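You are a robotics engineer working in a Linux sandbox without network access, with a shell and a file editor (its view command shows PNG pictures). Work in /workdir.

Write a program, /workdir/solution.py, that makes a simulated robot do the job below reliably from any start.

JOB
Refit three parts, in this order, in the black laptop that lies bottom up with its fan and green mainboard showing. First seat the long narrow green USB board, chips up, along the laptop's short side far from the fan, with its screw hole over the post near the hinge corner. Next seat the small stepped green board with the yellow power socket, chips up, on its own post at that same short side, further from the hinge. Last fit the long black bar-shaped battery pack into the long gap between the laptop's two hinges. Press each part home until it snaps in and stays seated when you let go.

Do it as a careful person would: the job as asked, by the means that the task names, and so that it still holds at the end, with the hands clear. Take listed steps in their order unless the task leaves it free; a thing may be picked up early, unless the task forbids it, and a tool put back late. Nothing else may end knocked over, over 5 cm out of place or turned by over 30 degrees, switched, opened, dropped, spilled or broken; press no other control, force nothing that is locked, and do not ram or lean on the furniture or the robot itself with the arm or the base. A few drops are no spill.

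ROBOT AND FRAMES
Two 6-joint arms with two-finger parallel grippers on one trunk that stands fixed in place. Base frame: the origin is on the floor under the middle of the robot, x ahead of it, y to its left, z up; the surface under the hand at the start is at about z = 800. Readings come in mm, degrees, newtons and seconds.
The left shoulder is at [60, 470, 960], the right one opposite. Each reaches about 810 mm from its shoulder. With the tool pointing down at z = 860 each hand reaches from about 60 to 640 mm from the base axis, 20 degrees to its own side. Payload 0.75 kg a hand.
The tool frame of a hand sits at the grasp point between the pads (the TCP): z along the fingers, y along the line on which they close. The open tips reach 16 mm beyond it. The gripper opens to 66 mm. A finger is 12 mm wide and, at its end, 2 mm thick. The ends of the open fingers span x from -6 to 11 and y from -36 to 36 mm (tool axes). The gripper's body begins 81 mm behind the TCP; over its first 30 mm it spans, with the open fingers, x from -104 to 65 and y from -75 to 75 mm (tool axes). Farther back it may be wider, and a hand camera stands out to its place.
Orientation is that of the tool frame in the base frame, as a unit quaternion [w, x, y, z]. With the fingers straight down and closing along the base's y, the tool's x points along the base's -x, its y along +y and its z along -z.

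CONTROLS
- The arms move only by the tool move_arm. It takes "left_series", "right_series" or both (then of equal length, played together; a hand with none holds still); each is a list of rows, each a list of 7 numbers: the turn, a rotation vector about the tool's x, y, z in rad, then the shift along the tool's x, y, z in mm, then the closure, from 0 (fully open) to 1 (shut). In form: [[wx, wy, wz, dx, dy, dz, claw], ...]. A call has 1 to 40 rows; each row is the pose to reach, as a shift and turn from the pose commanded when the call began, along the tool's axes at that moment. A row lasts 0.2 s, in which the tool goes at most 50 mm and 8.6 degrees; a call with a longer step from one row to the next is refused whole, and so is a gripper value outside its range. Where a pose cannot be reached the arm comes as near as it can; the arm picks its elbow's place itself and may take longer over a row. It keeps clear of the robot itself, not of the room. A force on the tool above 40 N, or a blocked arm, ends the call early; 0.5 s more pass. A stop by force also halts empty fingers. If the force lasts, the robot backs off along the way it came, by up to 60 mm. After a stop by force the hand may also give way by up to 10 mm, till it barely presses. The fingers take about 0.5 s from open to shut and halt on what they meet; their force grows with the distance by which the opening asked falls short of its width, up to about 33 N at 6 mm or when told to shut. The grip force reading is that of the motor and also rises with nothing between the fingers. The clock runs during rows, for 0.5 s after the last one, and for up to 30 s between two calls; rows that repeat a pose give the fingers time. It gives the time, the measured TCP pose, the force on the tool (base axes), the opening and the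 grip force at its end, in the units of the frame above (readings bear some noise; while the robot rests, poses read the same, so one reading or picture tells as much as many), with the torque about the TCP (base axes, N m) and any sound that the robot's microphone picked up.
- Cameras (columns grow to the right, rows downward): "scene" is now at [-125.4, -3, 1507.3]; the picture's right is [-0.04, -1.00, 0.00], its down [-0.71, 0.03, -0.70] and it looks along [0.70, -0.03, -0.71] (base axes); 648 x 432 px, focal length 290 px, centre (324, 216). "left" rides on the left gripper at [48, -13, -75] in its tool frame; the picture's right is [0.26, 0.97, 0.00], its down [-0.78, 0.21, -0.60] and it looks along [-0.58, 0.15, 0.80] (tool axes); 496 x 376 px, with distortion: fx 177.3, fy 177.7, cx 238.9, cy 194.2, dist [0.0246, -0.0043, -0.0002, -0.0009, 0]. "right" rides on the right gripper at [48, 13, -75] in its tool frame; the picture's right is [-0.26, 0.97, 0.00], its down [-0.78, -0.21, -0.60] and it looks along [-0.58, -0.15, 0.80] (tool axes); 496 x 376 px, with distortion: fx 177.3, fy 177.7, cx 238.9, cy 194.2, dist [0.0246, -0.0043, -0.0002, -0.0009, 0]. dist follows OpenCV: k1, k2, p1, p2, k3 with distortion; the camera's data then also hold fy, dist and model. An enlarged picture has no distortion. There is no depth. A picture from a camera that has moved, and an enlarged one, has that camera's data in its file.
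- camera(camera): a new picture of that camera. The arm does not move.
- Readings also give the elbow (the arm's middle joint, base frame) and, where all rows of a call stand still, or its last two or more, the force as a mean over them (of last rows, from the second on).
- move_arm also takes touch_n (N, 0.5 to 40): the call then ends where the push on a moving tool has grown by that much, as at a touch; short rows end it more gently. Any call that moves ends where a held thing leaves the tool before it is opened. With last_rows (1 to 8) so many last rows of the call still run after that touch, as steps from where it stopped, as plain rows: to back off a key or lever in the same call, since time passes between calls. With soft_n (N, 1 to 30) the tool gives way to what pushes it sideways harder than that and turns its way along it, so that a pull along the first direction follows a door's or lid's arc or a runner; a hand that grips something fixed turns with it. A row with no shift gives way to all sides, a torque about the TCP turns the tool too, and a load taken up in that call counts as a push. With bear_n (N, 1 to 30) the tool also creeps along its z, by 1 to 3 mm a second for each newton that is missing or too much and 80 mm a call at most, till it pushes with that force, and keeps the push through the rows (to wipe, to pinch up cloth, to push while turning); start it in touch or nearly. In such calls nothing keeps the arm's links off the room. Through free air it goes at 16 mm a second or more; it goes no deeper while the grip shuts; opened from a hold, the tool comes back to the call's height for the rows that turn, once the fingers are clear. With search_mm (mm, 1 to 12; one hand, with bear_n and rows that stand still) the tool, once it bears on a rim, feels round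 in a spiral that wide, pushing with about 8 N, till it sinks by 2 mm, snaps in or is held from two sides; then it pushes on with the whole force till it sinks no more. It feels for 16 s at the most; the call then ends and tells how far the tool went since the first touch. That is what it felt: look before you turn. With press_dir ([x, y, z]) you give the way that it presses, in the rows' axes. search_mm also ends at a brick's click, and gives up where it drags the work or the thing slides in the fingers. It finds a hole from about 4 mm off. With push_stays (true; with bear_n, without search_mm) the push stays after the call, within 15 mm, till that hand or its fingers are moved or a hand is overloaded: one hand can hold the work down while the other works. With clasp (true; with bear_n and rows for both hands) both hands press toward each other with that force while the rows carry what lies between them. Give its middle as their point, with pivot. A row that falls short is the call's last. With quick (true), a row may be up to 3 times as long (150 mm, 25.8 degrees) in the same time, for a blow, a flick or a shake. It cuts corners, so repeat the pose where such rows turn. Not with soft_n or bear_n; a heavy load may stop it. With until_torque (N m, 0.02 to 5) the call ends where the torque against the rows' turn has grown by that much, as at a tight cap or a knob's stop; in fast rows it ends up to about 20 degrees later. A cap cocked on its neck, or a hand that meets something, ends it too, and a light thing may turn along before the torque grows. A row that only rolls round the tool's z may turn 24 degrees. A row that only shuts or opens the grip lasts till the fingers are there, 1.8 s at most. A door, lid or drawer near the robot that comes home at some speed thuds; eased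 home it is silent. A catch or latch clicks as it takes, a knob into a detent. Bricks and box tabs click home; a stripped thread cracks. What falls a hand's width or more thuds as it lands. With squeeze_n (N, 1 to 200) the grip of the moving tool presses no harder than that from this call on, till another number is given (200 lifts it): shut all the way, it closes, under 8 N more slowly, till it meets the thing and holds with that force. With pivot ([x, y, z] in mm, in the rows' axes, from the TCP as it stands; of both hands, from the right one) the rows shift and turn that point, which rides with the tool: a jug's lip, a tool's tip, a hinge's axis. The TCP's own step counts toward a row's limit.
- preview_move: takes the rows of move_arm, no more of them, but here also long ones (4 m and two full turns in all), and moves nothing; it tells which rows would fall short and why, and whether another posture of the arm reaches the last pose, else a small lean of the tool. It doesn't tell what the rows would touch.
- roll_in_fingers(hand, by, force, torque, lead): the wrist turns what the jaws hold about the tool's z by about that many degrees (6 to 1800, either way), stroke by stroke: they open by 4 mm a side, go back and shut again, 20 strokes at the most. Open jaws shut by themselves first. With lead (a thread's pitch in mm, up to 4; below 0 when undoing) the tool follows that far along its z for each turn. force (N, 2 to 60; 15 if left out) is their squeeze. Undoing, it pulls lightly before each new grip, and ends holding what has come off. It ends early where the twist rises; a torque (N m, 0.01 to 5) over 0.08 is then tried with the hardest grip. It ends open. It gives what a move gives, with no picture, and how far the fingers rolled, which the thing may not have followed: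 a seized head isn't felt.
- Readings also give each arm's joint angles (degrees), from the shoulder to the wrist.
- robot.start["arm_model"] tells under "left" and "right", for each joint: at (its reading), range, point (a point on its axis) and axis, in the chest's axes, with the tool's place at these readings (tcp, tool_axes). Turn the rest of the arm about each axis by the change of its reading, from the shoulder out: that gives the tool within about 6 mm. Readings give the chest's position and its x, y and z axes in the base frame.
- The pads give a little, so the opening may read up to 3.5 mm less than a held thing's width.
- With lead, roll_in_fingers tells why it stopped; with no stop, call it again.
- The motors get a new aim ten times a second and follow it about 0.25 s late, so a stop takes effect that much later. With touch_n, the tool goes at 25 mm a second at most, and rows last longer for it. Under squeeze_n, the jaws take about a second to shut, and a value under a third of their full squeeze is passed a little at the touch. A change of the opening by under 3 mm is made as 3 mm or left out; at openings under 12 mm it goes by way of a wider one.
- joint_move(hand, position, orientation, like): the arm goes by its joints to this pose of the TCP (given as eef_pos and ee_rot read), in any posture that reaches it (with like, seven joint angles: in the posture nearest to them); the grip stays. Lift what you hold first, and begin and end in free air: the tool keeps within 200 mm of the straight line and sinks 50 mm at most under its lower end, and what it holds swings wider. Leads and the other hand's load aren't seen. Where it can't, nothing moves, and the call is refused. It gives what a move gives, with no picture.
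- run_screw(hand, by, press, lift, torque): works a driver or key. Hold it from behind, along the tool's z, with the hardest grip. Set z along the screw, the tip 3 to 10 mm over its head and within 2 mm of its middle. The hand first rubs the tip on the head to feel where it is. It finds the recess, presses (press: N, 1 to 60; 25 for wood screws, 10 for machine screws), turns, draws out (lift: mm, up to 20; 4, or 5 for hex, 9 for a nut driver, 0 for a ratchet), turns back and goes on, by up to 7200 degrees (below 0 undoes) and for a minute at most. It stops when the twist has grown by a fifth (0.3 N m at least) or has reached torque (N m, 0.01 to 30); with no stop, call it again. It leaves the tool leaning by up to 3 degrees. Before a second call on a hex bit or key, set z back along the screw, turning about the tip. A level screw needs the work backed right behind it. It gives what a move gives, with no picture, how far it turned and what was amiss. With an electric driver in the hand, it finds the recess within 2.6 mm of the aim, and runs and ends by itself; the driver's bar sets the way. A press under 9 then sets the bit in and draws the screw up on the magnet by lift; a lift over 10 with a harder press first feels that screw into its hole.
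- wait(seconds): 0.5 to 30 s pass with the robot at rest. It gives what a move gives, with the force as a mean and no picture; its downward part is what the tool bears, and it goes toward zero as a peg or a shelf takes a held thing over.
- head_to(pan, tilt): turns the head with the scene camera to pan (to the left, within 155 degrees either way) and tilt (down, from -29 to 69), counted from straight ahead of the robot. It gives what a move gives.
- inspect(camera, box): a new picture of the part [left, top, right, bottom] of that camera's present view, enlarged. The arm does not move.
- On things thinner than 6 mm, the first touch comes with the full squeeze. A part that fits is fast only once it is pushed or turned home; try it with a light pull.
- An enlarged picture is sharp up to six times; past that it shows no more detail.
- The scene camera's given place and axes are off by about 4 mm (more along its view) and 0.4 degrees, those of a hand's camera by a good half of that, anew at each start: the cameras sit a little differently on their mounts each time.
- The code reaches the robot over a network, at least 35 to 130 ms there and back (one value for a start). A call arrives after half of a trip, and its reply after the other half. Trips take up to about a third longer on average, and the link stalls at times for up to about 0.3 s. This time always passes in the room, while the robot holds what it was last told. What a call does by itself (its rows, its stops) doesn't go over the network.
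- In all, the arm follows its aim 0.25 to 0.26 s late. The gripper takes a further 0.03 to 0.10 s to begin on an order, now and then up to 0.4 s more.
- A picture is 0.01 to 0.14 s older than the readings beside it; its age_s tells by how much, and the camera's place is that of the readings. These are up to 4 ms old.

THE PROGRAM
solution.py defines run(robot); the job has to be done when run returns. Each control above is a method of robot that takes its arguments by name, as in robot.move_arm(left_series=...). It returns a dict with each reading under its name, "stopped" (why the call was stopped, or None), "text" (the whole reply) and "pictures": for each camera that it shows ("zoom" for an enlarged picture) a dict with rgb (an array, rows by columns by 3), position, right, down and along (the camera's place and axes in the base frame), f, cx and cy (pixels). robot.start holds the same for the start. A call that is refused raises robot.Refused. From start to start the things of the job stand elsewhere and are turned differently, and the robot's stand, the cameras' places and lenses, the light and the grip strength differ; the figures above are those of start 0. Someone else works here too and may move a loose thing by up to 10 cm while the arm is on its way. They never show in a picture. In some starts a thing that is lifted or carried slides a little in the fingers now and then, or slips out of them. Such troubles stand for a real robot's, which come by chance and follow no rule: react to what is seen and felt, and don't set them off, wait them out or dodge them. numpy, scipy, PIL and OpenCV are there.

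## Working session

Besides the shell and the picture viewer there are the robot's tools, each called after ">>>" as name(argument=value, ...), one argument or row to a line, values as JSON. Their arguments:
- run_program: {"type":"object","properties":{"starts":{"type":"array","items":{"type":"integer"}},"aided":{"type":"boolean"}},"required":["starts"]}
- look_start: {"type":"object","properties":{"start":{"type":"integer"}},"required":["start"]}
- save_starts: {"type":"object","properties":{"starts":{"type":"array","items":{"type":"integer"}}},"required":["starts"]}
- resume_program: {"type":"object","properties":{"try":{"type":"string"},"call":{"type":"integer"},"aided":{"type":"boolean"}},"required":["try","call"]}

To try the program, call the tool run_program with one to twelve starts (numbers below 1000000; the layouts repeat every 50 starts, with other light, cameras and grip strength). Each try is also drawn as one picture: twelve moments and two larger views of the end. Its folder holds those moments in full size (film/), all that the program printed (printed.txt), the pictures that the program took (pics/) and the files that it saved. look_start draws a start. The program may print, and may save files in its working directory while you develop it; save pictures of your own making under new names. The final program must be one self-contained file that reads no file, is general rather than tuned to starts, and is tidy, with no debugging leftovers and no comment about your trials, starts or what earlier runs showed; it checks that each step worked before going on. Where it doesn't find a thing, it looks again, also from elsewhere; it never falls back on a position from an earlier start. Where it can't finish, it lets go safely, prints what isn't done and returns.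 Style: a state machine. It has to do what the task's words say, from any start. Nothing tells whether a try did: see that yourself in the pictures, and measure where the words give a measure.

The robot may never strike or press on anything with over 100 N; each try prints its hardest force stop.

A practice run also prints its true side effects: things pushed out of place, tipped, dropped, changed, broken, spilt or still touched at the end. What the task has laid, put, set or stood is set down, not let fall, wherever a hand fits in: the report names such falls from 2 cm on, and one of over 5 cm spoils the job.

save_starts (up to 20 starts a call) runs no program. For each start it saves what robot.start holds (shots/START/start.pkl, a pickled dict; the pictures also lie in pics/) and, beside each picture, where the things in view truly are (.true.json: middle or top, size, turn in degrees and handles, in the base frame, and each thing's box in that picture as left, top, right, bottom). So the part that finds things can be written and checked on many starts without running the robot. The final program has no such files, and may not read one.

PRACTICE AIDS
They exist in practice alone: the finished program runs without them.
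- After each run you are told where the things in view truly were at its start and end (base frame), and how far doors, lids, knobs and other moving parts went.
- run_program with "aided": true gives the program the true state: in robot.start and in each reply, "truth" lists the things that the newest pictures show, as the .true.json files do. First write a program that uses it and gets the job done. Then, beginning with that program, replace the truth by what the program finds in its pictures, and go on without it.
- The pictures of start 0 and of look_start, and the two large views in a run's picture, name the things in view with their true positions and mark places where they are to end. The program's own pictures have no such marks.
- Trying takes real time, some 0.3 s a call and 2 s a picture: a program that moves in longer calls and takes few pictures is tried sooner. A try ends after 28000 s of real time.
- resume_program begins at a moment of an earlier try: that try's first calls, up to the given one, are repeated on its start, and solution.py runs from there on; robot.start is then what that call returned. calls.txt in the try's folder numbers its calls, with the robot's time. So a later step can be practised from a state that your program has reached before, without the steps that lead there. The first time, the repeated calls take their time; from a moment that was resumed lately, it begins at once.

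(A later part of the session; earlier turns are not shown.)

```bash
cd /workdir && cat src/c_vision.py src/d_arm.py
```

```text
# ---------------------------------------------------------------- seeing

TONES = {"light": (0, 1), "dark": (0, -1), "green": (1, 1), "brown": (1, -1), "warm": (2, 1)}   # plane, sign


def trace(kind, numbers, spacing):
    """Points and outward normals along the border of a flat shape."""
    if kind == "disc":
        x, y, radius = numbers
        turns = np.linspace(0, 2 * np.pi, max(8, int(2 * np.pi * radius / spacing)), endpoint=False)
        normals = np.c_[np.cos(turns), np.sin(turns)]
        return normals * radius + (x, y), normals
    if kind == "box":
        x0, x1, y0, y1 = numbers
        numbers = (x0, y0, x1, y0, x1, y1, x0, y1)
    knots = np.reshape(numbers, (-1, 2)).astype(float)
    if kind != "path":
        knots = np.vstack([knots, knots[0]])
    points, normals = [], []
    for a, b in zip(knots, knots[1:]):
        length = np.linalg.norm(b - a)
        count = max(1, round(length / spacing))
        points.append(a + np.outer((np.arange(count) + 1) / (count + 1), b - a))
        normals.append(np.tile(np.array([b[1] - a[1], a[0] - b[0]]) / length, (count, 1)))
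    return np.vstack(points), np.vstack(normals)


class Model:
    """A drawing as points on its edges."""

    def __init__(self, shapes, spacing):
        rows = np.array([(*point, z, *normal, 0, *TONES[tone]) for kind, tone, z, *numbers in shapes
                         for point, normal in zip(*trace(kind, numbers, spacing))])
        self.points, self.normals = rows[:, :3], rows[:, 3:6]
        self.tangents = np.cross((0, 0, 1), self.normals)
        self.channel, self.sign = rows[:, 6].astype(int), rows[:, 7]
        self.centre = self.points.mean(axis=0)
        self.radius = np.linalg.norm(self.points - self.centre, axis=1).max()


class Fingers:
    """The outline of the open fingertips as the hand's camera sees it, in tool axes."""

    def __init__(self, opening):
        y = opening / 2
        lines = np.array([[(9.97, y + 6.92, 4), (7.5, y + 1.89, 16)], [(7.5, y, 16), (-2.5, y, 16)],
                          [(-2.5, y, 16), (-9.26, y + 1.8, -4)]])
        lines = np.vstack([lines, lines[:, ::-1] * (1, -1, 1)])
        share = np.linspace(0.05, 0.95, 24)[:, None]
        self.points = np.vstack([a + share * (b - a) for a, b in lines])
        self.tangents = np.repeat([(b - a) / np.linalg.norm(b - a) for a, b in lines], len(share), axis=0)
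        self.channel, self.sign = np.zeros(len(self.points), int), -np.ones(len(self.points))
        self.centre = self.points.mean(axis=0)


def camera_frame(data):
    axes = np.transpose([data["right"], data["down"], data["along"]])
    return pose(data["position"], Rotation.from_matrix(axes).as_matrix())


class Picture:
    """An enlarged picture as planes of brightness, greenness and warmth, with a mask of what may be used."""

    def __init__(self, data):
        self.camera = camera_frame(data)
        self.f, self.centre = data["f"], np.array([data["cx"], data["cy"]]) - 0.5
        red, green, blue = cv2.split(cv2.GaussianBlur(data["rgb"].astype(np.float32), (0, 0), 0.6))
        grey = 0.3 * red + 0.55 * green + 0.15 * blue + 15
        self.planes = cv2.merge([grey, 2.5 * (green - red), red - blue])
        self.mask = np.zeros(grey.shape, np.uint8)
        self.mask[3:-3, 3:-3] = 1

    def pixels(self, points):
        """Of points in the camera's frame."""
        return points[..., :2] / np.maximum(points[..., 2:], 1.0) * self.f + self.centre

    def hide(self, points):
        """Mask the hull of points in the base frame."""
        pixels = np.clip(self.pixels(apply(inv(self.camera), points)), -2e4, 2e4)
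        cv2.fillConvexPoly(self.mask, cv2.convexHull(pixels.astype(np.int32)), 0)

    def shows(self, pixels):
        u, v = np.round(pixels).astype(int).T
        rows, columns = self.mask.shape
        return self.mask[np.clip(v, 0, rows - 1), np.clip(u, 0, columns - 1)] > 0


def edges(picture, model, place, reach):
    """Look across each visible edge of the model, at place in the camera's frame, for the picture's edge."""
    points = apply(place, model.points)
    pixels = picture.pixels(points)
    seen = np.flatnonzero(picture.shows(pixels) & (points[:, 2] > 20))
    if len(seen) < 40:
        return None
    points, pixels = points[seen], pixels[seen]
    along = picture.pixels(points + 0.1 * model.tangents[seen] @ place[:3, :3].T) - pixels
    along /= np.linalg.norm(along, axis=1)[:, None]
    across = np.c_[-along[:, 1], along[:, 0]]
    steps = np.arange(-reach - 2, reach + 2.01, 0.5)
    profile = 0
    for shift in (-0.8, 0, 0.8):
        grid = ((pixels + shift * along)[:, None] + steps[:, None] * across[:, None]).astype(np.float32)
        profile += cv2.remap(picture.planes, grid, None, cv2.INTER_LINEAR, borderMode=cv2.BORDER_REPLICATE)
    index, channel = np.arange(len(seen)), model.channel[seen]
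    profile /= profile[..., :1].mean(axis=1, keepdims=True)
    slopes = (profile[:, :-4] + profile[:, 1:-3] - profile[:, 3:-1] - profile[:, 4:]) / 2
    slope = slopes[index, :, channel] * model.sign[seen, None]
    slope += 0.4 * np.abs(slopes[..., 0]) * (channel[:, None] > 0)     # a colour edge may be lighter on either side
    steps = steps[3:-3]
    left, middle, right = slope[:, :-2], slope[:, 1:-1], slope[:, 2:]
    peaks = (middle >= left) & (middle > right) & (middle > 0)
    merit = peaks * np.sqrt(np.abs(middle)) * np.exp(-(steps / reach) ** 2)
    best = merit.argmax(axis=1)
    a, b, c = left[index, best], middle[index, best], right[index, best]
    offset = steps[best] + 0.25 * np.clip((c - a) / np.maximum(2 * b - a - c, 1e-6), -1, 1)
    return seen, pixels + offset[:, None] * across, across, b * peaks[index, best]


def refine(picture, model, place, spread, prior=None, reaches=(6, 4, 3, 2, 2)):
    """Fit a model's place to the picture's edges; gives the share of its visible edges that match, and the place.

    spread (three mm, three degrees, in the model's axes) tells how far it is likely to be from prior.
    """
    stiffness = 1 / np.r_[spread[:3], np.radians(spread[3:])] ** 2
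    pivot, view = pose(model.centre), inv(picture.camera)
    prior, place = view @ (place if prior is None else prior), view @ place
    for reach in reaches:
        found = edges(picture, model, place, reach)
        if found is None:
            return 0.0, picture.camera @ place
        seen, targets, across, strength = found
        trust = strength ** 2 / (strength ** 2 + 0.01)
        for scale in (reach / 2, reach / 3, reach / 4):
            points = apply(place, model.points[seen])
            miss = ((targets - picture.pixels(points)) * across).sum(axis=1)
            pull = np.c_[across, -(across * points[:, :2]).sum(axis=1) / points[:, 2]] * picture.f / points[:, 2:]
            pull = pull @ place[:3, :3]
            jacobian = np.c_[pull, np.cross(model.points[seen] - model.centre, pull)]
            weight = trust / (1 + (miss / scale) ** 2) ** 2 / (2 * scale) ** 2
            back = inv(place @ pivot) @ prior @ pivot
            step = np.linalg.solve(jacobian.T * weight @ jacobian + np.diag(stiffness),
                                   jacobian.T @ (weight * miss) + stiffness * np.r_[back[:3, 3], rotvec(back)])
            place = place @ pivot @ pose(step[:3], rot(step[3:])) @ inv(pivot)
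    return np.sum(trust * (np.abs(miss) < 1.0)) / (len(seen) + 5), picture.camera @ place


def edge_directions(picture, plane, half, grain):
    """Unit gradients of the picture as it would look laid flat on a plane (in the camera's frame)."""
    grid = np.array([[grain, 0, -half * grain], [0, grain, -half * grain], [0, 0, 0], [0, 0, 1]])
    lens = np.array([[picture.f, 0, picture.centre[0]], [0, picture.f, picture.centre[1]], [0, 0, 1]])
    warp, size = lens @ (plane @ grid)[:3], (2 * half + 1,) * 2
    smooth = cv2.GaussianBlur(picture.planes, (0, 0), max(0.3, 0.45 * grain * picture.f / max(plane[2, 3], 60)))
    top = cv2.warpPerspective(smooth, warp, size, flags=cv2.INTER_LINEAR | cv2.WARP_INVERSE_MAP,
                              borderMode=cv2.BORDER_REPLICATE)
    column, row = np.meshgrid(*[np.arange(size[0])] * 2)
    valid = cv2.warpPerspective(picture.mask, warp, size, flags=cv2.WARP_INVERSE_MAP)
    valid = cv2.erode(valid * (warp[2, 0] * column + warp[2, 1] * row + warp[2, 2] > 20), None)
    level = 8 * cv2.blur(top[..., 0], (5, 5))[..., None]
    dx, dy = cv2.Sobel(top, cv2.CV_32F, 1, 0) / level, cv2.Sobel(top, cv2.CV_32F, 0, 1) / level
    scale = valid[..., None] / np.sqrt(dx * dx + dy * dy + 0.06 ** 2)
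    return dx * scale, dy * scale


def search(picture, model, place, span, turn, grain, keep=3):
    """The likeliest places within span (mm) and turn (degrees) of a place, in its plane."""
    plane = place @ pose(model.centre)
    reach = int(span / grain)
    half = reach + int(1.2 * model.radius / grain) + 4
    dx, dy = edge_directions(picture, inv(picture.camera) @ plane, half, grain)
    eye = (inv(plane) @ picture.camera)[:3, 3]
    matches, results = {}, []
    for yaw in np.linspace(-turn, turn, 2 * int(np.radians(turn) * model.radius / grain / 2.5 + 1) + 1):
        turned = flat(0, 0, 0, yaw)
        points, normals = apply(turned, model.points - model.centre), apply(turned, model.normals)
        points = eye + (points - eye) * eye[2] / (eye[2] - points[:, 2:])
        cells = np.clip(np.round(points[:, :2] / grain).astype(int) + half - reach, 0, 2 * (half - reach))
        sectors = np.round(np.arctan2(normals[:, 1], normals[:, 0]) * 8 / np.pi + 8 * (model.sign > 0)) % 16
        total = np.zeros((2 * reach + 1,) * 2, np.float32)
        for (u, v), key in zip(cells, zip(sectors * np.pi / 8, model.channel)):
            if key not in matches:
                match = np.maximum(dx[..., key[1]] * np.cos(key[0]) + dy[..., key[1]] * np.sin(key[0]), 0) ** 3
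                match = match.astype(np.float32) + cv2.dilate(match.astype(np.float32), None)
                matches[key] = match - 0.7 * cv2.blur(match, (15, 15))
            total += matches[key][v:v + 2 * reach + 1, u:u + 2 * reach + 1]
        for _ in range(keep):
            _, score, _, (u, v) = cv2.minMaxLoc(total)
            results.append((score, (u - reach) * grain, (v - reach) * grain, yaw))
            cv2.circle(total, (u, v), 4, -1e6, -1)
    best = []
    for _, x, y, yaw in sorted(results, reverse=True):
        if len(best) < keep and all(np.hypot(x - a, y - b) > 4 * grain or 20 < abs(yaw - c) < 340 for a, b, c in best):
            best.append((x, y, yaw))
    return [plane @ flat(x, y, 0, yaw) @ pose(-model.centre) for x, y, yaw in best]


# ---------------------------------------------------------------- the robot

class Link:
    """The robot's controls, with a record of the snaps and pops that its microphone has heard."""

    def __init__(self, robot):
        self.robot, self.start, self.sounds = robot, robot.start, []

    def __call__(self, control, **arguments):
        try:
            reply = getattr(self.robot, control)(**arguments)
        except self.robot.Refused as refusal:
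            raise Trouble(f"{control} was refused: {refusal}")
        self.sounds += re.findall("snap|pop", str(reply.get("heard")))
        return reply

    def enlarge(self, name, camera, point, zoom):
        """An enlarged picture round a point, from the named camera that now has the given frame."""
        lens = self.start["pictures"][name]
        size = np.array(lens["rgb"].shape[1::-1])
        x, y, z = apply(inv(camera), point)
        half = size / zoom / 2
        middle = np.clip(np.array([x, y]) / max(z, 1) * lens["f"] + (lens["cx"], lens["cy"]), half, size - half)
        box = [int(edge) for edge in (*(middle - half), *(middle + half))]
        return Picture(self("inspect", camera=name, box=box)["pictures"]["zoom"])


TOE = np.array([-2.5, 0, 16])                       # the fingertips' low corner, in tool axes
BODY = np.array([(-104, 0, -81), (65, 0, -62)])     # the corners of the gripper's body and of its camera
STAND_FRONT, STAND_TOP = 195, 24                    # how far out and how high the arms shun the robot's stand
FINGER_HULLS = (
    np.vstack([corners(-3.3, 8.3, -0.7, 2.6, 16.5, 16.5), corners(-21, 19, 3, 25, -35, -35)]),
    corners(-21, 22, 2, 29, -62, -31), corners(-30, 10, 2, 33, -85, -50))


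def hand(toe, yaw, lean, roll=0):
    """A tool pose that leans, fingers first, toward yaw, with the camera in front and the tips' low corner at toe."""
    return flat(*toe, yaw) @ tilt(roll, -lean) @ tilt(180, 0) @ pose(-TOE)


class Arm:
    """One arm: its kinematics, moves that lead the joints by their friction, and the hand's camera."""

    JOINTS = [0, 1, 3, 4, 5, 6]
    FRICTION = np.radians([0.12, 1.25, 0.4, 0.15, 0.2, 0.1])
    TREMOR = np.radians([0.08, 0.2, 0.25, 0.25, 0.2, 0.25])
    STIFFNESS = 1000 * np.array([100, 230, 230, 70, 80, 20])
    WEIGHTS = np.array([1, 1, 1, 200, 200, 200.0])
    MARGIN = np.radians(2)
    BLOCKED = 14        # N; an upward force reading against which the hand goes no lower

    def __init__(self, link, side):
        self.link, self.side = link, side
        model, chest = link.start["arm_model"][side], np.array(link.start["chest position"])
        self.zero, self.limits = np.radians(model["at"])[self.JOINTS], np.radians(model["range"])[self.JOINTS]
        self.pivots = np.array(model["point"])[self.JOINTS] + chest
        self.axes = np.array(model["axis"])[self.JOINTS]
        self.axes /= np.linalg.norm(self.axes, axis=1)[:, None]
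        self.home = pose(model["tcp"] + chest, Rotation.from_matrix(np.transpose(model["tool_axes"])).as_matrix())
        self.note(link.start)
        self.aim, self.closure = self.joints.copy(), 0.0
        self.band = np.c_[np.zeros(6), self.FRICTION]
        self.doubt = np.array([np.diag([0.02, 0.25 * friction]) ** 2 for friction in self.FRICTION])
        self.eye = inv(self.pose) @ camera_frame(link.start["pictures"][side])

    def forward(self, joints):
        """The tool's pose and its Jacobian."""
        frame, pivots, axes = np.eye(4), [], []
        for pivot, axis, turn in zip(self.pivots, self.axes, rot(self.axes * (joints - self.zero)[:, None])):
            pivots.append(apply(frame, pivot))
            axes.append(frame[:3, :3] @ axis)
            frame = frame @ pose(pivot - turn @ pivot, turn)
        frame = frame @ self.home
        return frame, np.vstack([np.cross(axes, frame[:3, 3] - np.array(pivots)).T, np.transpose(axes)])

    def solve(self, target, joints, rounds=40):
        """Joint angles for a tool pose near the given ones, or None."""
        for _ in range(rounds):
            frame, jacobian = self.forward(joints)
            miss = np.r_[target[:3, 3] - frame[:3, 3], rotvec(target @ inv(frame))] * self.WEIGHTS
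            if np.abs(miss).max() < 0.01:
                return joints
            jacobian *= self.WEIGHTS[:, None]
            step = np.linalg.solve(jacobian.T @ jacobian + np.eye(6) * (1 + 0.05 * miss @ miss), jacobian.T @ miss)
            joints = np.clip(joints + step, *self.limits.T)
        return None

    def bearing(self, point):
        """The direction from the shoulder to a point, in degrees."""
        x, y = point - self.pivots[1, :2]
        return np.degrees(np.arctan2(y, x))

    def posture(self, target):
        """Elbow-up joint angles for a tool pose, or None."""
        waist = np.radians(self.bearing(target[:2, 3])) * self.axes[0, 2]
        for roll in (0, -2.2, 2.2):
            joints = self.solve(target, np.array([waist, 0.6, 1.3, 0, 1.1, roll]), 80)
            if joints is not None and joints[4] > 0:
                return joints
        return None

    def bend(self, *targets, joints=None):
        """The elbow's least bend in degrees through some tool poses; less if the wrist is cramped, 0 out of reach."""
        least = np.pi
        for target in targets:
            joints = self.posture(target) if joints is None else self.solve(target, joints, 80)
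            if joints is None or np.abs(self.limits - joints[:, None]).min() < self.MARGIN:
                return 0.0
            least = min(least, joints[2], 2.5 * joints[4], 4 * np.abs(self.limits[5] - joints[5]).min())
        return np.degrees(max(least, 0))

    def above(self, target, height):
        """A tool pose that much higher, and nearer to the shoulder as far as the reach asks for it."""
        turn, least = np.radians(self.bearing(target[:2, 3])), min(self.bend(target) - 2, 45)
        for back in (0, 0.15, 0.3, 0.6):
            higher = pose(height * np.array([-back * np.cos(turn), -back * np.sin(turn), 1])) @ target
            if self.bend(higher) > max(least, 0):
                break
        return higher

    def note(self, reply):
        self.opening = reply[self.side + "_grip_width"]
        self.force = np.array(reply.get(self.side + "_mean force", reply[self.side + "_wrist_force"]))
        joints = np.radians(reply[self.side + "_joint angles"])[self.JOINTS]
        frame, jacobian = self.forward(joints)
        self.joints = joints + np.linalg.pinv(jacobian[:3]) @ (reply[self.side + "_eef_pos"] - frame[:3, 3])
        self.pose = self.forward(self.joints)[0]

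    def send(self, aims, rest=2, **options):
        """Command a series of joint angles."""
        poses = [self.forward(self.aim)[0]]
        for aim in aims:
            last, target = poses[-1], self.forward(aim)[0]
            step = inv(last) @ target
            count = int(max(np.linalg.norm(step[:3, 3]) / 45, angle(step) / 8)) + 1
            poses += [blend(last, target, (k + 1) / count) for k in range(count)]
        poses += poses[-1:] * rest
        for first in range(0, len(poses) - 1, 40):
            steps = [inv(poses[first]) @ target for target in poses[first + 1:first + 41]]
            rows = [[*rotvec(step).tolist(), *step[:3, 3].tolist(), float(self.closure)] for step in steps]
            reply = self.link("move_arm", **{self.side + "_series": rows}, **options)
            self.note(reply)
            if reply["stopped"]:
                self.aim = self.joints.copy()
                self.doubt[:, 0, 0] += (0.5 * self.FRICTION) ** 2
                raise Trouble(f"the {self.side} arm was stopped: {reply['stopped']}")
        self.aim = aims[-1]

    def follow(self, path):
        """Lead the joints along a series of angles, each by its friction band."""
        if self.force[2] > self.BLOCKED and self.forward(path[-1])[0][2, 3] < self.pose[2, 3] - 2 < TABLE + 60:
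            raise Trouble("the hand has come down on something")
        before, turned, way, aims = self.joints, self.joints, np.zeros(6), []
        for joints in path:
            moving = np.abs(joints - turned) > self.TREMOR / 4
            way, turned = np.where(moving, np.sign(joints - turned), way), np.where(moving, joints, turned)
            aims.append(joints + self.band[:, 0] + way * self.band[:, 1])
        self.send(aims)
        self.learn(self.joints - before, way)

    def learn(self, travel, way):
        """Update each joint's band (middle, half width) from how far it trails its command."""
        self.doubt[:, 0, 0] += (0.05 * np.abs(travel).max()) ** 2 + (self.TREMOR / 3) ** 2
        for k, (band, doubt) in enumerate(zip(self.band, self.doubt)):
            row = np.array([1, way[k]])
            surprise = self.aim[k] - self.joints[k] - row @ band
            if way[k] and (abs(travel[k]) > 0.001 or surprise * way[k] > 0):
                gain = doubt @ row / (row @ doubt @ row + self.TREMOR[k] ** 2)
                band += gain * surprise
                doubt -= np.outer(gain, row @ doubt)
        self.band[:, 1] = np.clip(self.band[:, 1], 0.4 * self.FRICTION, 2 * self.FRICTION)

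    def move(self, target, step=25.0):
        """Go straight to a tool pose."""
        change = inv(self.pose) @ target
        count = int(max(np.linalg.norm(change[:3, 3]) / step, angle(change) / min(7, step))) + 1
        path = [self.joints]
        for k in range(count):
            path.append(self.solve(blend(self.pose, target, (k + 1) / count), path[-1]))
            if path[-1] is None:
                raise Trouble("the way is out of reach")
        self.follow(path[1:])

    def swing(self, target):
        """Go through free air to a far or much turned tool pose."""
        goal = self.posture(target)
        if goal is None:
            raise Trouble("the place is out of reach")
        count = int(np.max(np.abs(goal - self.joints) / np.radians([4, 4, 4, 7, 7, 7]))) + 1
        self.follow(np.linspace(self.joints, goal, count + 1)[1:])

    def nudge(self, target):
        """A small step toward a tool pose that leaves alone the joints that would gain little."""
        weights = np.array([1, 1, 0.6, 50, 50, 50])
        jacobian = self.forward(self.joints)[1] * weights[:, None]
        miss = np.r_[target[:3, 3] - self.pose[:3, 3], rotvec(target @ inv(self.pose))] * weights
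        options = []
        for choice in range(64):
            used = jacobian * [choice >> k & 1 for k in range(6)]
            step = np.linalg.solve(used.T @ used + 100 * np.eye(6), used.T @ miss)
            options.append((np.sum((miss - used @ step) ** 2) + 0.25 * np.sum((used * self.TREMOR) ** 2), step))
        self.follow([self.joints + min(options, key=lambda option: option[0])[1]])

    def settle(self, target):
        """Go to a tool pose and correct until the readings agree with it."""
        for _ in range(6):
            miss = target[:3, 3] - self.pose[:3, 3]
            if np.hypot(*miss[:2]) < 0.7 and abs(miss[2]) < 2 and angle(inv(self.pose) @ target) < 0.8:
                break
            if np.linalg.norm(miss) > 5:
                self.move(target, step=10)
            else:
                self.nudge(target)

    def lean_on(self, joints, force):
        """Make the joints' springs, at these angles, give a force at the tool over and above their friction."""
        wind = self.forward(joints)[1][:3].T @ force / self.STIFFNESS
        way = np.tanh(10 * wind / np.abs(wind).max())
        self.send([joints + self.band[:, 0] + way * self.band[:, 1] + wind], rest=3)

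    def grip(self, opening, **options):
        self.closure = max(1 - opening / 66, 0)
        self.send([self.aim], rest=5, **options)

    def look(self, point, zoom):
        """An enlarged picture round a point, with the fingers masked."""
        picture = self.link.enlarge(self.side, self.pose @ self.eye, point, zoom)
        picture.camera = self.pose @ self.eye
        for hull in FINGER_HULLS:
            for side in (1, -1):
                picture.hide(apply(self.pose, (hull + (0, self.opening / 2, 0)) * (1, side, 1)))
        return picture

    def calibrate(self):
        """Measure where the camera sits relative to the open fingertips; tells whether they were clearly seen."""
        picture = self.link.enlarge(self.side, self.eye, (2.5, 0, 14), 2.2)
        picture.camera = self.eye
        share, tips = refine(picture, Fingers(self.opening), np.eye(4), (3, 3, 3, 0.1, 0.1, 0.1),
                             reaches=(24, 18, 12, 8, 5, 3, 2))
        if share > 0.7:
            self.eye = inv(tips) @ self.eye
        return share > 0.7
```

```bash
cd /workdir && sed -n 1,345p src/e_job.py
```

```text
# ---------------------------------------------------------------- the things

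class Thing:
    """Something that the cameras can recognise by its drawing."""

    # Shares of its edges: enough to search no further, to know it anywhere, to know it where it is expected.
    SURE, CLEAR, LEAST = 0.78, 0.68, 0.6

    def __init__(self, name, shapes, spacing, lies=()):
        self.name, self.grain = name, 0.7 * spacing
        self.model, self.sketch = Model(shapes, spacing), Model(shapes, 3 * spacing)
        self.lies = ((0, 0, 0), *lies)      # how it may have come to rest: two tilts and the rise of its middle
        self.faces = [self]                 # the same thing with each side up that it is known by

    def find(self, picture, guess, spread, **options):
        share, place = self.match(picture, guess, spread, **options)
        if share < self.LEAST:
            raise Trouble(f"the {self.name} is not where it was")
        return place

    def match(self, picture, guess, spread, prior=None, span=10, turn=8):
        """The share of its edges that a picture confirms, and its place; the search widens while that is poor."""
        share, place = refine(picture, self.model, guess, spread, prior)
        chance = np.random.default_rng(0)
        for trial in range(43):
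            if share > self.SURE or trial >= 3 and share > self.CLEAR:
                break
            if trial < 3:
                start = self.shifted(picture, guess, self.model.centre, (0, 7, -7)[trial], 0, 0)
                starts = search(picture, self.sketch, start, span, turn, self.grain)
            elif trial % 4 == 3:
                start = self.shifted(picture, guess, self.model.centre, *chance.normal(0, (7, 8, 8)))
                starts = search(picture, self.sketch, start, span, turn, self.grain, keep=1)
            else:
                starts = [self.shifted(picture, place, chance.choice(self.model.points), *chance.normal(0, (7, 6, 6)))]
            for start in starts:
                fit = refine(picture, self.model, start, LOOSE, reaches=(10, 8, 6, 4, 3, 2, 2))
                if fit[0] > share + 0.03:
                    share, place = fit
        return share, place

    @staticmethod
    def shifted(picture, place, pivot, height, about_x, about_y):
        """A place tilted about a pivot and raised along the line of sight through it."""
        toward = picture.camera[:3, 3] - apply(place, pivot)
        tilted = place @ pose(pivot) @ tilt(about_x, about_y) @ pose(-pivot)
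        return pose(toward * height / max(toward[2], 50)) @ tilted


class Part(Thing):
    """A thing to be fitted, and how to handle it."""

    def __init__(self, name, shapes, spacing, *, seat, hulls, toe, yaw, lean, opening, width, berths,
                 spot=None, play=None, flank=None, firm=False, zoom=1.3, lies=(), front=None):
        super().__init__(name, shapes, spacing, lies)
        self.seat = seat                                    # its frame in the laptop
        self.hulls = [corners(*hull) for hull in hulls]     # boxes round it, the body first
        self.toe, self.yaw, self.lean = toe, yaw, lean      # where and how the fingers take it
        self.opening, self.width = opening, width           # the grip before and after shutting
        self.berths = [flat(x, y, 0) for x, y in berths]    # where beside the laptop it can be laid down
        self.spot = spot                                    # where a fingertip can press it
        self.play = play                                    # how far off its seat it may come down
        self.firm = firm                                    # whether it is pushed home through the grip
        self.zoom = zoom                                    # of a picture that shows it with enough of the laptop
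        self.front = front                                  # of a board that lies upside down: the board chips up
        # Toe, turn and lean of the fingers: for its way to the seat, and for fetching it from wherever it fell.
        self.holds = [(toe, 0, lean) for lean in (15, 25, 30, 35, 38, 41) if lean >= 35 or not front]
        sides = [(toe, 0), (toe, 180)] + [(np.add(flank, (0, -turn / 40, 0)), turn) for turn in (90, -90) if flank]
        self.odd_holds = [(*side, lean) for side in sides for lean in (0, 15, 25, 35, 41, 55)]
        foot = pose((*toe[:2], 0))                          # a board may be let go canted, which lengthens the reach
        self.cants, self.slants = ([foot @ tilt(*cant) @ inv(foot) for cant in (cants[:1] if firm else cants)]
                                   for cants in (SEAT_CANTS, TABLE_CANTS))
        if front:
            self.faces.append(front)
            front.faces.append(self)

    def misfit(self, error):
        """How far, sideways and upward, it is from its seat at this error."""
        shifts = apply(error, self.hulls[0]) - self.hulls[0]
        centre = shifts.mean(axis=0)
        return max(np.hypot(*centre[:2]), 0.6 * np.hypot(*shifts[:, :2].T).max()), centre[2]


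LOOSE, KNOWN = (8, 8, 8, 5, 5, 5), (3, 3, 2, 1.5, 1.5, 3)
SEAT_CANTS = ((0, 0), (4, 0), (-4, 0), (8, 0), (-8, 0), (8, -3), (-8, -3), (12, -3), (-12, -3))
TABLE_CANTS = ((0, 0), (0, -20), (0, 20), (15, 0), (-15, 0))
LAPTOP = Thing("laptop", LAPTOP_SHAPES, 2)
LAPTOP_SIZE, LAPTOP_FLOOR, LAPTOP_RIM, LAPTOP_TOP = np.array([118, 170]), 12, 15.5, 18
BESIDE, LEANING = ((-90, -215), (-40, -215), (10, -215)), ((35, 0, 6), (-35, 0, 6))
PLUG = (26, 13, 8)      # the end of the battery's plug

# The boards sit so near the laptop's rim that the fingers have to let go of them before the press.
USB = Part("USB board", USB_SHAPES, 1, seat=flat(-78.15, -142.35, 12.7), hulls=[(-33, 80, -28, 9, 0, 5)],
           toe=(-9, -19.4, 2.6), yaw=0, lean=35, opening=23, width=13, berths=BESIDE, spot=(28, -10, 1), play=1.2)
JACK = Part("power socket board", JACK_SHAPES, 0.7, seat=flat(40.75, -143.85, 10.3), hulls=[(-40, 5, -25, 5, 0, 6)],
            toe=(-32, -13.7, 2.9), yaw=0, lean=35, opening=30, width=19, berths=BESIDE, spot=(-21, -12.5, 5.3),
            play=1.1, flank=(-29.5, -19.5, 2.5), lies=LEANING)
# In place of a seat, a board that lies upside down has a spot on the table where it can be turned over.
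JACK_BACK = Part(JACK.name, JACK_BACK_SHAPES, 0.7, seat=flat(-40, -240, 0), hulls=[(-40, 4, -4, 25, 1.5, 6.6)],
                 toe=(-31, 17.3, 2.8), yaw=0, lean=38, opening=26, width=13.5, berths=[(x, -240) for x, _ in BESIDE],
                 flank=(-29.5, 17.5, 2.8), lies=LEANING, front=JACK)
# The battery is lowered a little off the wall of its gap.
BATTERY = Part("battery pack", BATTERY_SHAPES, 1, seat=flat(-109, -0.3, 7.2),
               hulls=[(-10, 10, -114, 114, 0, 18), (0, 26, 1, 25, 4, 12)],
               toe=(0, -5, 8), yaw=-90, lean=25, opening=36, width=18.5, berths=[(-175, 0)], spot=(0, 0, 18),
               play=0.8, firm=True, zoom=1.05, lies=[(0, -25, 2), (0, -90, 1)])
PARTS = [USB, JACK, BATTERY]


# ---------------------------------------------------------------- the job

# An arm, its tool in the part's frame, the part's place, the joints to start from, how easily it is reached, and what
# speaks against it.
Grasp = namedtuple("Grasp", "arm tool place joints ease cost")


class Job:
    """The state machine: each state does one step, checks it and returns the next state."""

    PARKS = {"left": (430, 380, 1040), "right": (430, -330, 1040)}
    VIEWS = ((480, -170), (450, 170))
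    ATTEMPTS = 20           # setbacks borne for one part
    PINCH = 6               # N; the grip on a board
    TOUCH = 9               # N; an upward force reading beyond the joints' friction
    EASY = 48               # degrees; the elbow's bend from which the arm is not near its stretch
    DETOUR = 10             # degrees of that bend which a change of hands has to gain
    ROOM = 30               # what the open fingers need between the grip and the laptop's wall
    CARRY = LAPTOP_TOP + 14

    def __init__(self, robot):
        self.link = Link(robot)
        self.arms = {side: Arm(self.link, side) for side in self.PARKS}
        self.arm = self.arms["right"]
        self.todo = list(PARTS)
        self.surveyed = {}      # rough places of the things
        self.laptop = None      # the laptop, the present part and the table under it by the working hand's camera
        self.place = None
        self.ground = None
        self.grasp_pose = None  # the tool in the part's frame, as planned
        self.tried = []         # such poses that have not led to a grip
        self.held = None        # the part in the tool's frame, while it is gripped
        self.span = None        # the fingers' opening in that grip
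        self.fumbles = 0        # how often something has gone wrong in that grip
        self.cant = None        # how it is tilted over its seat
        self.berth = None       # where on the table the part can be laid down
        self.clear = False      # whether it was found flat on the table, with room round it
        self.relayed = False    # whether it is on its way to the other hand
        self.pressed = False    # whether it has been pressed since it was laid on its seat
        self.setbacks = 0

    @property
    def part(self):
        return self.todo[0]

    @property
    def seat(self):
        return self.laptop @ self.part.seat

    @property
    def snapped(self):
        return self.link.sounds[-1:] == ["snap"]

    def run(self):
        state = self.prepare
        while state:
            try:
                state = state()
            except Trouble as trouble:
                self.set_back(f"{state.__name__}: {trouble}")
                state = self.recover if self.setbacks < self.ATTEMPTS + 5 else None
        print("Not done: " + ", ".join(part.name for part in self.todo) if self.todo else "All three parts are seated.")

    def set_back(self, reason):
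        print(reason)
        self.setbacks += 1

    # ---- states

    def prepare(self):
        """Take both hands out of the head camera's way and measure their cameras."""
        for arm in self.arms.values():
            for lean in (55, 65, 45):
                self.park(arm, lean)
                if arm.calibrate():
                    break
        return self.survey

    def survey(self):
        """Find the laptop and the parts with the head camera."""
        self.link("head_to", pan=(0, 12, -12)[self.setbacks % 3], tilt=50)
        camera = camera_frame(self.link("camera", camera="scene")["pictures"]["scene"])

        def look(point, zoom):
            return self.link.enlarge("scene", camera, point, zoom)

        for thing in (LAPTOP, *self.todo):
            stops = [(500, 30, 2)] if thing is LAPTOP else [(*stop, 5) for stop in self.last_seen(thing)]
            stops += [(*view, 3) for view in self.VIEWS]
            if not any(self.spot(thing, look, *stop) for stop in stops):
                if thing is LAPTOP:
                    raise Trouble("the laptop is not in sight")
                if thing is self.part:
                    return self.seek
            self.laptop = self.surveyed[LAPTOP]
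        return self.plan

    def seek(self):
        """Look for the part from close by, with the hands' cameras."""
        for x, y in (*self.last_seen(self.part), self.seat[:2, 3], *self.VIEWS):
            views = [(arm, flat(x, y, TABLE + 90, arm.bearing((x, y)) + turn) @ hand((-50, 0, 0), 0, 35))
                     for arm in self.arms.values() for turn in (-30, 30)]
            arm, view = max(views, key=lambda option: option[0].bend(option[1]))
            if not arm.bend(view):
                continue
            self.change_to(arm)
            arm.swing(view)
            arm.grip(66)
            if self.spot(self.part, lambda point, zoom: arm.look(point, zoom / 3), x, y, 4.5):
                return self.plan
        self.setbacks += 6
        raise Trouble(f"the {self.part.name} is not in sight")

    def plan(self):
        """Choose the arm, its grasp and the part's way."""
        if self.part not in self.surveyed:
            return self.recover
        self.laptop, self.place, self.pressed = self.surveyed[LAPTOP], self.surveyed[self.part], False
        if self.part.firm and self.place[2, 2] < 0.5:
            return self.roll_back
        arm = self.choose_route()
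        if arm is None:
            raise Trouble(f"the {self.part.name} is out of reach")
        self.change_to(arm)
        return self.approach

    def approach(self):
        """Bring the hand over the part and find it with the hand's camera."""
        arm, part, expected = self.arm, self.part, self.place
        arm.swing(arm.above(expected @ self.grasp_pose, 110))
        arm.move(arm.above(expected @ self.grasp_pose, 55))
        arm.grip(part.opening + 20)
        self.place = part.find(arm.look(apply(expected, part.model.centre), 1.8), expected, LOOSE, span=45, turn=15)
        lies_flat = min(expected[2, 2], self.place[2, 2]) > np.cos(np.radians(11))
        self.clear = lies_flat and self.gap(apply(expected, part.toe)) > self.ROOM
        return self.grasp if self.clear else self.inspect

    def grasp(self):
        """Lower the open fingers round the part and shut them."""
        arm, part = self.arm, self.part
        arm.grip(part.opening - 5 * (len(self.tried) % 2))     # a finger that came down on something may now pass it
        self.tried.append(self.grasp_pose)
        self.steer(self.sight_grasp, clear=8, tolerance=1.6, heights=(-0.9, 0.9))
        arm.grip(0, squeeze_n=200 if part.firm else self.PINCH)
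        if not -2.6 < arm.opening - part.width < 5:
            raise Trouble(f"the fingers missed the {part.name}")
        self.sight_grasp()
        self.held, self.span, self.fumbles, self.tried = inv(arm.pose) @ self.place, arm.opening, 0, []
        if self.snapped:
            return self.release
        ground = self.place if self.clear else self.laptop
        self.ground = ground @ flat(*(inv(ground) @ arm.pose)[:2, 3], 0, -heading(ground))
        if self.clear and not self.relayed:
            self.berth = self.place
        elif self.berth is None:
            self.berth = self.laptop @ part.berths[0]
        return self.lay_down if self.relayed else self.turn_over if part.front else self.carry

    def carry(self):
        """Bring the part over its seat."""
        over = up(self.CARRY) @ self.level(self.seat)
        self.transport(over @ self.choose_cant(over, self.part.cants) @ inv(self.held))
        return self.land

    def land(self):
        """Lower the part on to its seat and, if it bears that, push it home through the grip."""
        part, self.cant, self.pressed = self.part, None, False
        for tries_left in (2, 1, 0):
            self.steer(self.sight_seat, clear=6, tolerance=part.play, heights=(-5, 2))
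            if not part.firm or self.push() or not tries_left:
                break
            self.arm.move(self.arm.above(self.arm.pose, 8), step=4)
        return self.release

    def release(self):
        """Let go and rise. The grip on a seated part is slackened first, since a jolt can spring it out."""
        arm = self.arm
        self.place, self.held = arm.pose @ self.held, None
        if self.snapped:
            arm.grip(arm.opening - 1)
        arm.grip(self.part.opening)
        arm.move(arm.above(arm.pose, 25), step=6)
        return self.inspect

    def inspect(self):
        """With the hand off the part, decide whether it is done, needs a press or has to be laid anew."""
        part = self.part
        self.arm.grip(part.opening + 10)
        self.surveyed[part], self.clear = self.place, False
        across, height = self.sight_lying()
        if self.snapped:
            if across > 3 or height > 3:
                raise Trouble(f"the {part.name} was heard to snap in but is not seen in its seat")
            return self.next_part
        twist = abs(heading(inv(self.seat) @ self.place))
        if across < 2.5 and height < 4 and twist < 4 + self.setbacks / 4 and not (self.pressed or part.front):
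            return self.press
        self.set_back(f"the {part.name} lies loose")
        if self.setbacks >= self.ATTEMPTS:
            return self.finish
        if self.choose_route(hovering=True):
            return self.grasp
        self.surveyed[part] = self.surveyed[LAPTOP] @ inv(self.laptop) @ self.place
        self.withdraw(self.arm)
        return self.plan

    def press(self):
        """Press the part home with the shut fingertips."""
        arm, tip, self.pressed = self.arm, self.choose_tip(), True
        arm.settle(up(15) @ self.place @ tip)
        self.sight_lying()
        arm.grip(0)
        arm.settle(up(6) @ self.place @ tip)
        for height in (3, 0, -2):
            if arm.force[2] < self.TOUCH and not self.snapped:
                arm.nudge(up(height) @ self.place @ tip)
        self.push()
        arm.move(arm.above(arm.pose, 25), step=6)
        return self.inspect

    def next_part(self):
        self.todo.pop(0)
        self.link.sounds.clear()
        self.setbacks, self.berth = 0, None
        self.arm.move(self.arm.above(self.arm.pose, 60))
        return self.plan if self.todo else self.finish

    def lay_down(self):
        """Set the held part down on the table."""
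        self.setbacks += 1
        berth = self.level(self.berth)
        self.set_down(berth @ self.choose_cant(berth, self.part.slants) @ inv(self.held))
        return self.recover
```

```bash
cd /workdir && sed -n 346,690p src/e_job.py
```

```text
    def turn_over(self):
        """Roll the wrist until the board hangs by one end, and drag the other over the table to lay it chips up."""
        arm, part = self.arm, self.part
        length = part.hulls[0][:, 0].max() - part.toe[0]

        def tools(site):
            glide = [site @ hand((x, 0, length + z), 180, -52) for x, z in ((20, 12), (-30, -4), (-45, -14))]
            return site @ hand((20, 0, length + 12), 0, part.lean), *glide

        def ease(site):
            ahead, *glide = tools(site)
            return min(self.ease(arm, ahead, joints=arm.joints), self.ease(arm, *glide), self.EASY)

        sites = self.laptop @ part.berths
        site = max((self.level(site) @ flat(0, 0, 0, turn) for turn in (0, -25, 25, 50) for site in sites), key=ease)
        self.set_back(f"the {part.name} is upside down")
        if not ease(site):
            return self.lay_down
        ahead, hanging, *glide = tools(site)
        self.transport(ahead)
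        arm.move(ahead)
        arm.swing(hanging)
        self.check_grip()
        self.surveyed[part], self.held = site, None
        arm.settle(hanging)
        for tool in glide:
            arm.move(tool, step=4)
        return self.recover

    def topple(self):
        """Stand a board that has rolled on edge in the fingers on the table, and tip it over chips up."""
        arm, part, pivot = self.arm, self.part, pose(self.part.toe)
        way = 1 if part.front else -1
        self.held, self.span = self.held @ pivot @ tilt(90, 0) @ inv(pivot), arm.opening
        tools = [up(10) @ self.level(berth) @ hand(part.toe, part.yaw, 30, way * roll)
                 for roll in (30, 22) for berth in (self.berth, *self.laptop @ part.berths)]
        self.set_down(max(tools, key=lambda tool: min(self.ease(arm, tool, joints=arm.joints), self.EASY)))
        arm.grip(24)
        arm.move(pose(-15 * way * self.berth[:3, 1] + (0, 0, 6)) @ arm.pose, step=4)
        return self.recover

    def roll_back(self):
        """Roll a battery that lies on its side upright again, by sweeping the shut fingers against its plug."""
        part = self.part

        def tool(ahead, height):
            plug = flat(*apply(self.place, PLUG), heading(self.place @ tilt(0, 90)))
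            return plug @ hand((ahead, 0, height), part.yaw, part.lean)

        arm = max(self.arms.values(), key=lambda arm: arm.bend(tool(-70, 50), tool(30, -8)))
        self.change_to(arm)
        self.set_back(f"the {part.name} lies on its side")
        arm.swing(tool(-70, 50))
        self.sight_laptop(self.wide_view())
        self.place = self.laptop @ inv(self.surveyed[LAPTOP]) @ self.place
        arm.grip(0)
        arm.settle(tool(-22, -8))
        arm.move(tool(25, -8), step=4)
        return self.recover

    def recover(self):
        """Get the hand free and look at everything anew."""
        arm = self.arm
        if self.held is not None:
            arm.grip(0)
            self.fumbles += 1
            if arm.opening < 2:
                self.surveyed[self.part], self.held = arm.pose @ self.held, None
            elif self.snapped:
                return self.release
            elif self.fumbles < 3:
                return self.lay_down if arm.opening > self.span - 3 else self.topple
            else:
                self.lower(arm.pose)
        self.withdraw(arm)
        return self.survey if self.todo and self.setbacks < self.ATTEMPTS else self.finish

    def finish(self):
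        """Take the hands clear."""
        for arm in self.arms.values():
            self.withdraw(arm)

    # ---- moves that the states share

    def park(self, arm, lean=55):
        arm.swing(flat(*self.PARKS[arm.side], 180) @ tilt(180, -lean))

    def withdraw(self, arm):
        """Take a hand from wherever it is to its parking place."""
        if arm.pose[2, 3] < TABLE + 60:
            if arm.closure == 1:
                arm.grip(arm.opening + 7)
            arm.move(arm.above(arm.pose, 30), step=8)
        if arm.pose[2, 3] < TABLE + 120:
            arm.move(arm.above(arm.pose, 60))
        self.park(arm)

    def change_to(self, arm):
        if arm is not self.arm:
            self.withdraw(self.arm)
            self.arm = arm

    def transport(self, goal):
        """Lift the held part just clear of the laptop and bring the tool over a goal."""
        arm = self.arm
        arm.move(arm.above(arm.pose, max(self.CARRY - self.clearance(arm.pose), 0)), step=8)
        self.check_grip()
        arm.move(up(self.CARRY - self.clearance(goal)) @ goal, step=20)
        self.check_grip()

    def set_down(self, tool):
        self.transport(tool)
        self.lower(tool)

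    def lower(self, tool):
        """Lower the held part, under a tool pose, until it touches down."""
        arm, goal = self.arm, up(-self.clearance(tool)) @ tool
        self.surveyed[self.part], self.held = goal @ self.held, None
        top = 10 + LAPTOP_TOP * (self.gap(apply(goal, TOE)) < self.ROOM)
        arm.settle(up(top) @ goal)
        for height in range(top - 4, -16, -2):
            if arm.force[2] < self.TOUCH:
                arm.nudge(up(height) @ goal)

    def steer(self, sight, clear, tolerance, heights):
        """Come down on the goal that sight measures; below the height clear, only while in line with it."""
        arm, loose = self.arm, not self.snapped
        for count in range(30):
            goal, across, height = sight()
            slack = 1 + count / 20
            touching = height < clear and arm.force[2] > self.TOUCH
            down = heights[0] * slack < height < heights[1] * slack + (1 if touching else 0)
            if loose and self.snapped or down and across < tolerance * slack:
                return
            if height > clear + 14:
                arm.settle(up(clear + 8) @ goal)
            elif height > clear + 3 or across > 3 * tolerance or touching:
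                arm.settle(up(clear) @ goal)
            elif across > tolerance * slack:
                arm.nudge(up(max(height, 3.5)) @ goal)
            else:
                arm.nudge(up(max(height - 3, 0)) @ goal)
        raise Trouble("the hand does not come down where it should")

    def push(self):
        """Press down ever harder until the part snaps in, then ease off to a light touch; tells whether it did."""
        arm, down = self.arm, -self.laptop[:3, 2]
        start = arm.joints
        for newtons in range(4, 29, 3):
            if self.snapped or np.linalg.norm(arm.force) > 33:
                break
            arm.lean_on(start, newtons * down)
        arm.lean_on(arm.joints, down)
        return self.snapped

    # ---- choices and checks

    def gap(self, points):
        """How far points lie outside the laptop's outline."""
        return (np.abs(apply(inv(self.laptop), points)[..., :2]) - LAPTOP_SIZE).max(axis=-1)

    def crowding(self, tool):
        """How far the open fingers, at a tool pose beside the laptop, would reach into its wall or the table."""
        finger = np.linspace(*np.split(FINGER_HULLS[0], 2), 50).reshape(-1, 3) + (0, self.part.opening / 2, 0)
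        points = apply(tool, np.vstack([finger, finger * (1, -1, 1)]))
        heights = apply(inv(self.laptop), points)[:, 2]
        return -min(self.gap(points[heights < LAPTOP_RIM]).min(initial=0), 3 * heights.min())

    def level(self, place):
        """The frame on the table under a place, level as the working hand sees it."""
        return flat(*(place - self.ground)[:2, 3], 0) @ self.ground @ flat(0, 0, 0, heading(place))

    def clearance(self, tool):
        """How high the held part's lowest corner is over the table at a tool pose."""
        return apply(inv(self.level(tool)) @ tool @ self.held, self.part.hulls[0])[:, 2].min()

    def ease(self, arm, *tools, joints=None):
        """The elbow's least bend through some tool poses; 0 where out of reach or the gripper's body would touch."""
        body = np.vstack([apply(tool, BODY) for tool in tools])
        floor = np.maximum(LAPTOP_TOP * (self.gap(body) < 8), STAND_TOP * (body[:, 0] < STAND_FRONT))
        if np.any(apply(inv(self.laptop), body)[:, 2] < floor + 4):
            return 0.0
        return arm.bend(*tools, joints=joints)

    def grasps(self, place, holds, hovering=False):
        """The Grasps in which an arm can take the part at a place; hovering: with the working hand over it."""
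        part, options = self.part, []
        arms, joints = ([self.arm], self.arm.joints) if hovering else (self.arms.values(), None)
        beside = 0 < self.gap(apply(place, part.toe)) < self.ROOM
        rolls = (0, 6, -6, 12, -12) if self.setbacks else (0,)
        for arm, (toe, turn, lean), roll in product(arms, holds, rolls):
            tool = hand(toe, part.yaw + turn, lean, roll)
            cost = 2 * abs(roll) + abs(lean - part.lean) / 20 + 4 * bool(turn)
            cost += 8 * self.crowding(place @ tool) if beside else 0
            cost += 15 * sum(angle(inv(tool) @ tried) < 45 for tried in self.tried if place is self.place)
            ease = self.ease(arm, place @ tool, joints=joints)
            if ease:
                options.append(Grasp(arm, tool, place, joints, ease, cost))
        return options

    def choose_grasp(self, grasps, ends):
        """The merit, grasp and end of the best way to one of some ends, which are pairs of a place and its cost."""
        def merit(grasp, end, ease):
            return min(ease, self.EASY) + ease / 1000 - grasp.cost - end[1]

        best = (-999, None, None)
        for grasp, end in sorted(product(grasps, ends), key=lambda pair: -merit(*pair, pair[0].ease)):
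            if merit(grasp, end, grasp.ease) <= best[0]:
                break
            first, last = grasp.place @ grasp.tool, up(2) @ end[0] @ grasp.tool
            ease = self.ease(grasp.arm, first, up(self.CARRY) @ blend(first, last, 0.5), last, joints=grasp.joints)
            if ease and merit(grasp, end, ease) > best[0]:
                best = merit(grasp, end, ease), grasp, end[0]
        return best

    def choose_route(self, hovering=False):
        """Choose the grasp, and a berth if the part had better be laid down on the way; gives the arm, or None."""
        part, self.relayed = self.part, False
        seats = [(self.seat @ cant, angle(cant)) for cant in part.cants]
        grasps = self.grasps(self.place, part.holds, hovering)
        merit, grasp, _ = self.choose_grasp(grasps, seats)
        if merit < self.EASY - self.DETOUR and self.setbacks:
            grasps += self.grasps(self.place, part.odd_holds, hovering)
        middle = pose(part.hulls[0].mean(axis=0))
        spins = [middle @ flat(0, 0, 0, turn) @ inv(middle) for turn in range(-135, 136, 45)]
        for site in self.laptop @ part.berths:
            if merit < self.EASY - self.DETOUR:
                berths = [(site @ spin @ cant, angle(spin) / 3 + angle(cant)) for spin in spins for cant in part.slants
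                          if self.gap(apply(site @ spin, part.hulls[0])).min() > 10
                          and part.misfit(inv(site @ spin) @ self.place)[0] > 10]
                first = self.choose_grasp(grasps, berths)
                onward = self.choose_grasp(self.grasps(site, part.holds), seats)
                detour = min(first[0], onward[0]) - self.DETOUR
                if detour > merit:
                    merit, (_, grasp, self.berth), self.relayed = detour, first, True
        self.grasp_pose = grasp and grasp.tool
        return grasp and grasp.arm

    def choose_cant(self, place, cants):
        """The least tilt of the held part over a place that the arm's reach asks for."""
        arm = self.arm
        eases = [self.ease(arm, up(2) @ place @ cant @ inv(self.held), joints=arm.joints) for cant in cants]
        if not any(eases):
            raise Trouble(f"the {self.part.name} cannot be brought to its place as it is held")
        return cants[np.argmax([min(ease, self.EASY) - angle(cant) - 99 * (not ease)
                                for ease, cant in zip(eases, cants)])]

    def choose_tip(self):
        """The tool's pose, in the part's frame, in which the arm best presses it."""
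        part, arm, options = self.part, self.arm, []
        spot = apply(inv(self.laptop) @ self.place, part.spot)
        for turn, lean, roll in product(range(-50, 51, 10), (part.lean, 40, 44, 47), (0, 10, -10)):
            tool = self.laptop @ hand(spot, part.yaw + turn, lean, roll)
            ease = self.ease(arm, tool, joints=arm.joints)
            options.append((min(ease, self.EASY + 10 * (not roll)) - abs(turn) / 10 - lean / 3 - abs(roll) / 3, tool))
        return inv(self.place) @ max(options, key=lambda option: option[0])[1]

    def check_grip(self):
        if self.arm.opening < self.span - 3:
            raise Trouble(f"the {self.part.name} has slipped in the fingers")

    # ---- looks

    def last_seen(self, thing):
        return [apply(self.surveyed[thing], thing.model.centre)[:2]] if thing in self.surveyed else []

    def spot(self, thing, look, x, y, zoom):
        """Search the view round x, y for a thing, note its place and which side is up; tells whether it is there."""
        view = look((x, y, TABLE), zoom)
        for face in thing.faces:
            whole, middle = face is LAPTOP, face.model.centre
            for option in search(view, face.sketch, flat(x, y, TABLE), 850 / zoom, 180, 3 if whole else 1.5):
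                picture = look(apply(option, middle), 4 if whole else 6)
                for *tilts, rise in face.lies:
                    rested = tilt(*tilts) @ pose(-middle)
                    share, place = face.match(picture, option @ pose(middle) @ rested, LOOSE, span=6)
                    if share > face.CLEAR:
                        self.note(face, picture, place, rested, rise)
                        self.todo = [face if part is thing else part for part in self.todo]
                        return True
        return False

    def note(self, thing, picture, place, rested, rise):
        """Keep a place seen from afar, moved along the line of sight to the height at which the thing must lie."""
        middle = thing.model.centre
        eye, centre = picture.camera[:3, 3], apply(place, middle)
        height = TABLE + middle[2] + rise + (0 if thing is LAPTOP else LAPTOP_FLOOR * (self.gap(centre) < 0))
        centre = eye + (centre - eye) * (height - eye[2]) / (centre - eye)[2]
        usual = flat(*centre, heading(place @ inv(rested))) @ rested
        askew = angle(inv(usual) @ place) > 15
        self.surveyed[thing] = pose(centre, place[:3, :3]) @ pose(-middle) if askew else usual

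    def sight_grasp(self):
        """Look at the part; gives the tool's goal and how far, sideways and upward, the fingers are from it."""
        arm, part = self.arm, self.part
        self.place = part.find(arm.look(apply(self.place, part.model.centre), 1.6), self.place, KNOWN, turn=15)
        miss = apply(inv(self.place) @ arm.pose, TOE) - apply(self.grasp_pose, TOE)
        return self.place @ self.grasp_pose, np.hypot(*miss[:2]), miss[2]

    def wide_view(self):
        """A picture of the part with enough of the laptop."""
        middle = apply(self.place, self.part.model.centre)
        inward = self.laptop[:3, 3] - middle
        return self.arm.look(middle + 18 * inward / np.linalg.norm(inward), self.part.zoom)

    def sight_laptop(self, picture):
        for hull in self.part.hulls:
            picture.hide(apply(self.place, hull))
        self.laptop = LAPTOP.find(picture, self.laptop, LOOSE, span=45)

    def sight_seat(self):
        """Look at the held part; gives the tool's goal and how far, sideways and upward, the part is from its seat."""
        self.check_grip()
        part, self.place = self.part, self.arm.pose @ self.held
        picture = self.wide_view()
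        self.place = part.find(picture, self.place, KNOWN)
        self.held = inv(self.arm.pose) @ self.place
        self.sight_laptop(picture)
        if self.cant is None:
            self.cant = self.choose_cant(self.seat, part.cants)
        tips = apply(part.seat @ self.cant @ inv(self.held), [TOE + (0, side * part.width / 2, 0) for side in (1, -1)])
        rise = max(LAPTOP_RIM - tips[:, 2].min(), -apply(self.cant, part.hulls[0])[:, 2].min())
        goal = self.seat @ up(rise) @ self.cant
        return goal @ inv(self.held), *part.misfit(inv(goal) @ self.place)

    def sight_lying(self):
        """Look at the part where it lies; gives how far, sideways and upward, it is from its seat."""
        self.sight_laptop(self.wide_view())
        picture = self.arm.look(apply(self.place, self.part.model.centre), 1.8)
        near = self.part.misfit(inv(self.seat) @ self.place)[0] < 8
        self.place = self.part.find(picture, self.place, KNOWN, prior=self.seat if near else None)
        return self.part.misfit(inv(self.seat) @ self.place)


def run(robot):
    Job(robot).run()
```

```bash
cd /workdir && ./mk src/x_debug.py && cat lr && ls runs | tail -3
```

```text
#!/bin/bash
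./lq "$@" | awk '/^[0-9]+ s /{if(p)next;p=1;print;next}{p=0;print}' | grep -v "^cant\|^== land\|^== release\|^== grasp\|lies loose\|^cal\|^== carry\|^== seek\|spot jack [0-9]* None\|^tip\|^== press\|^ !!" | sed 's/ F \[[^]]*\]//; s/ , / /g; s/(.., //; s/toe .*//' | cut -c1-100
080_start30
080_start33
080_start9
```

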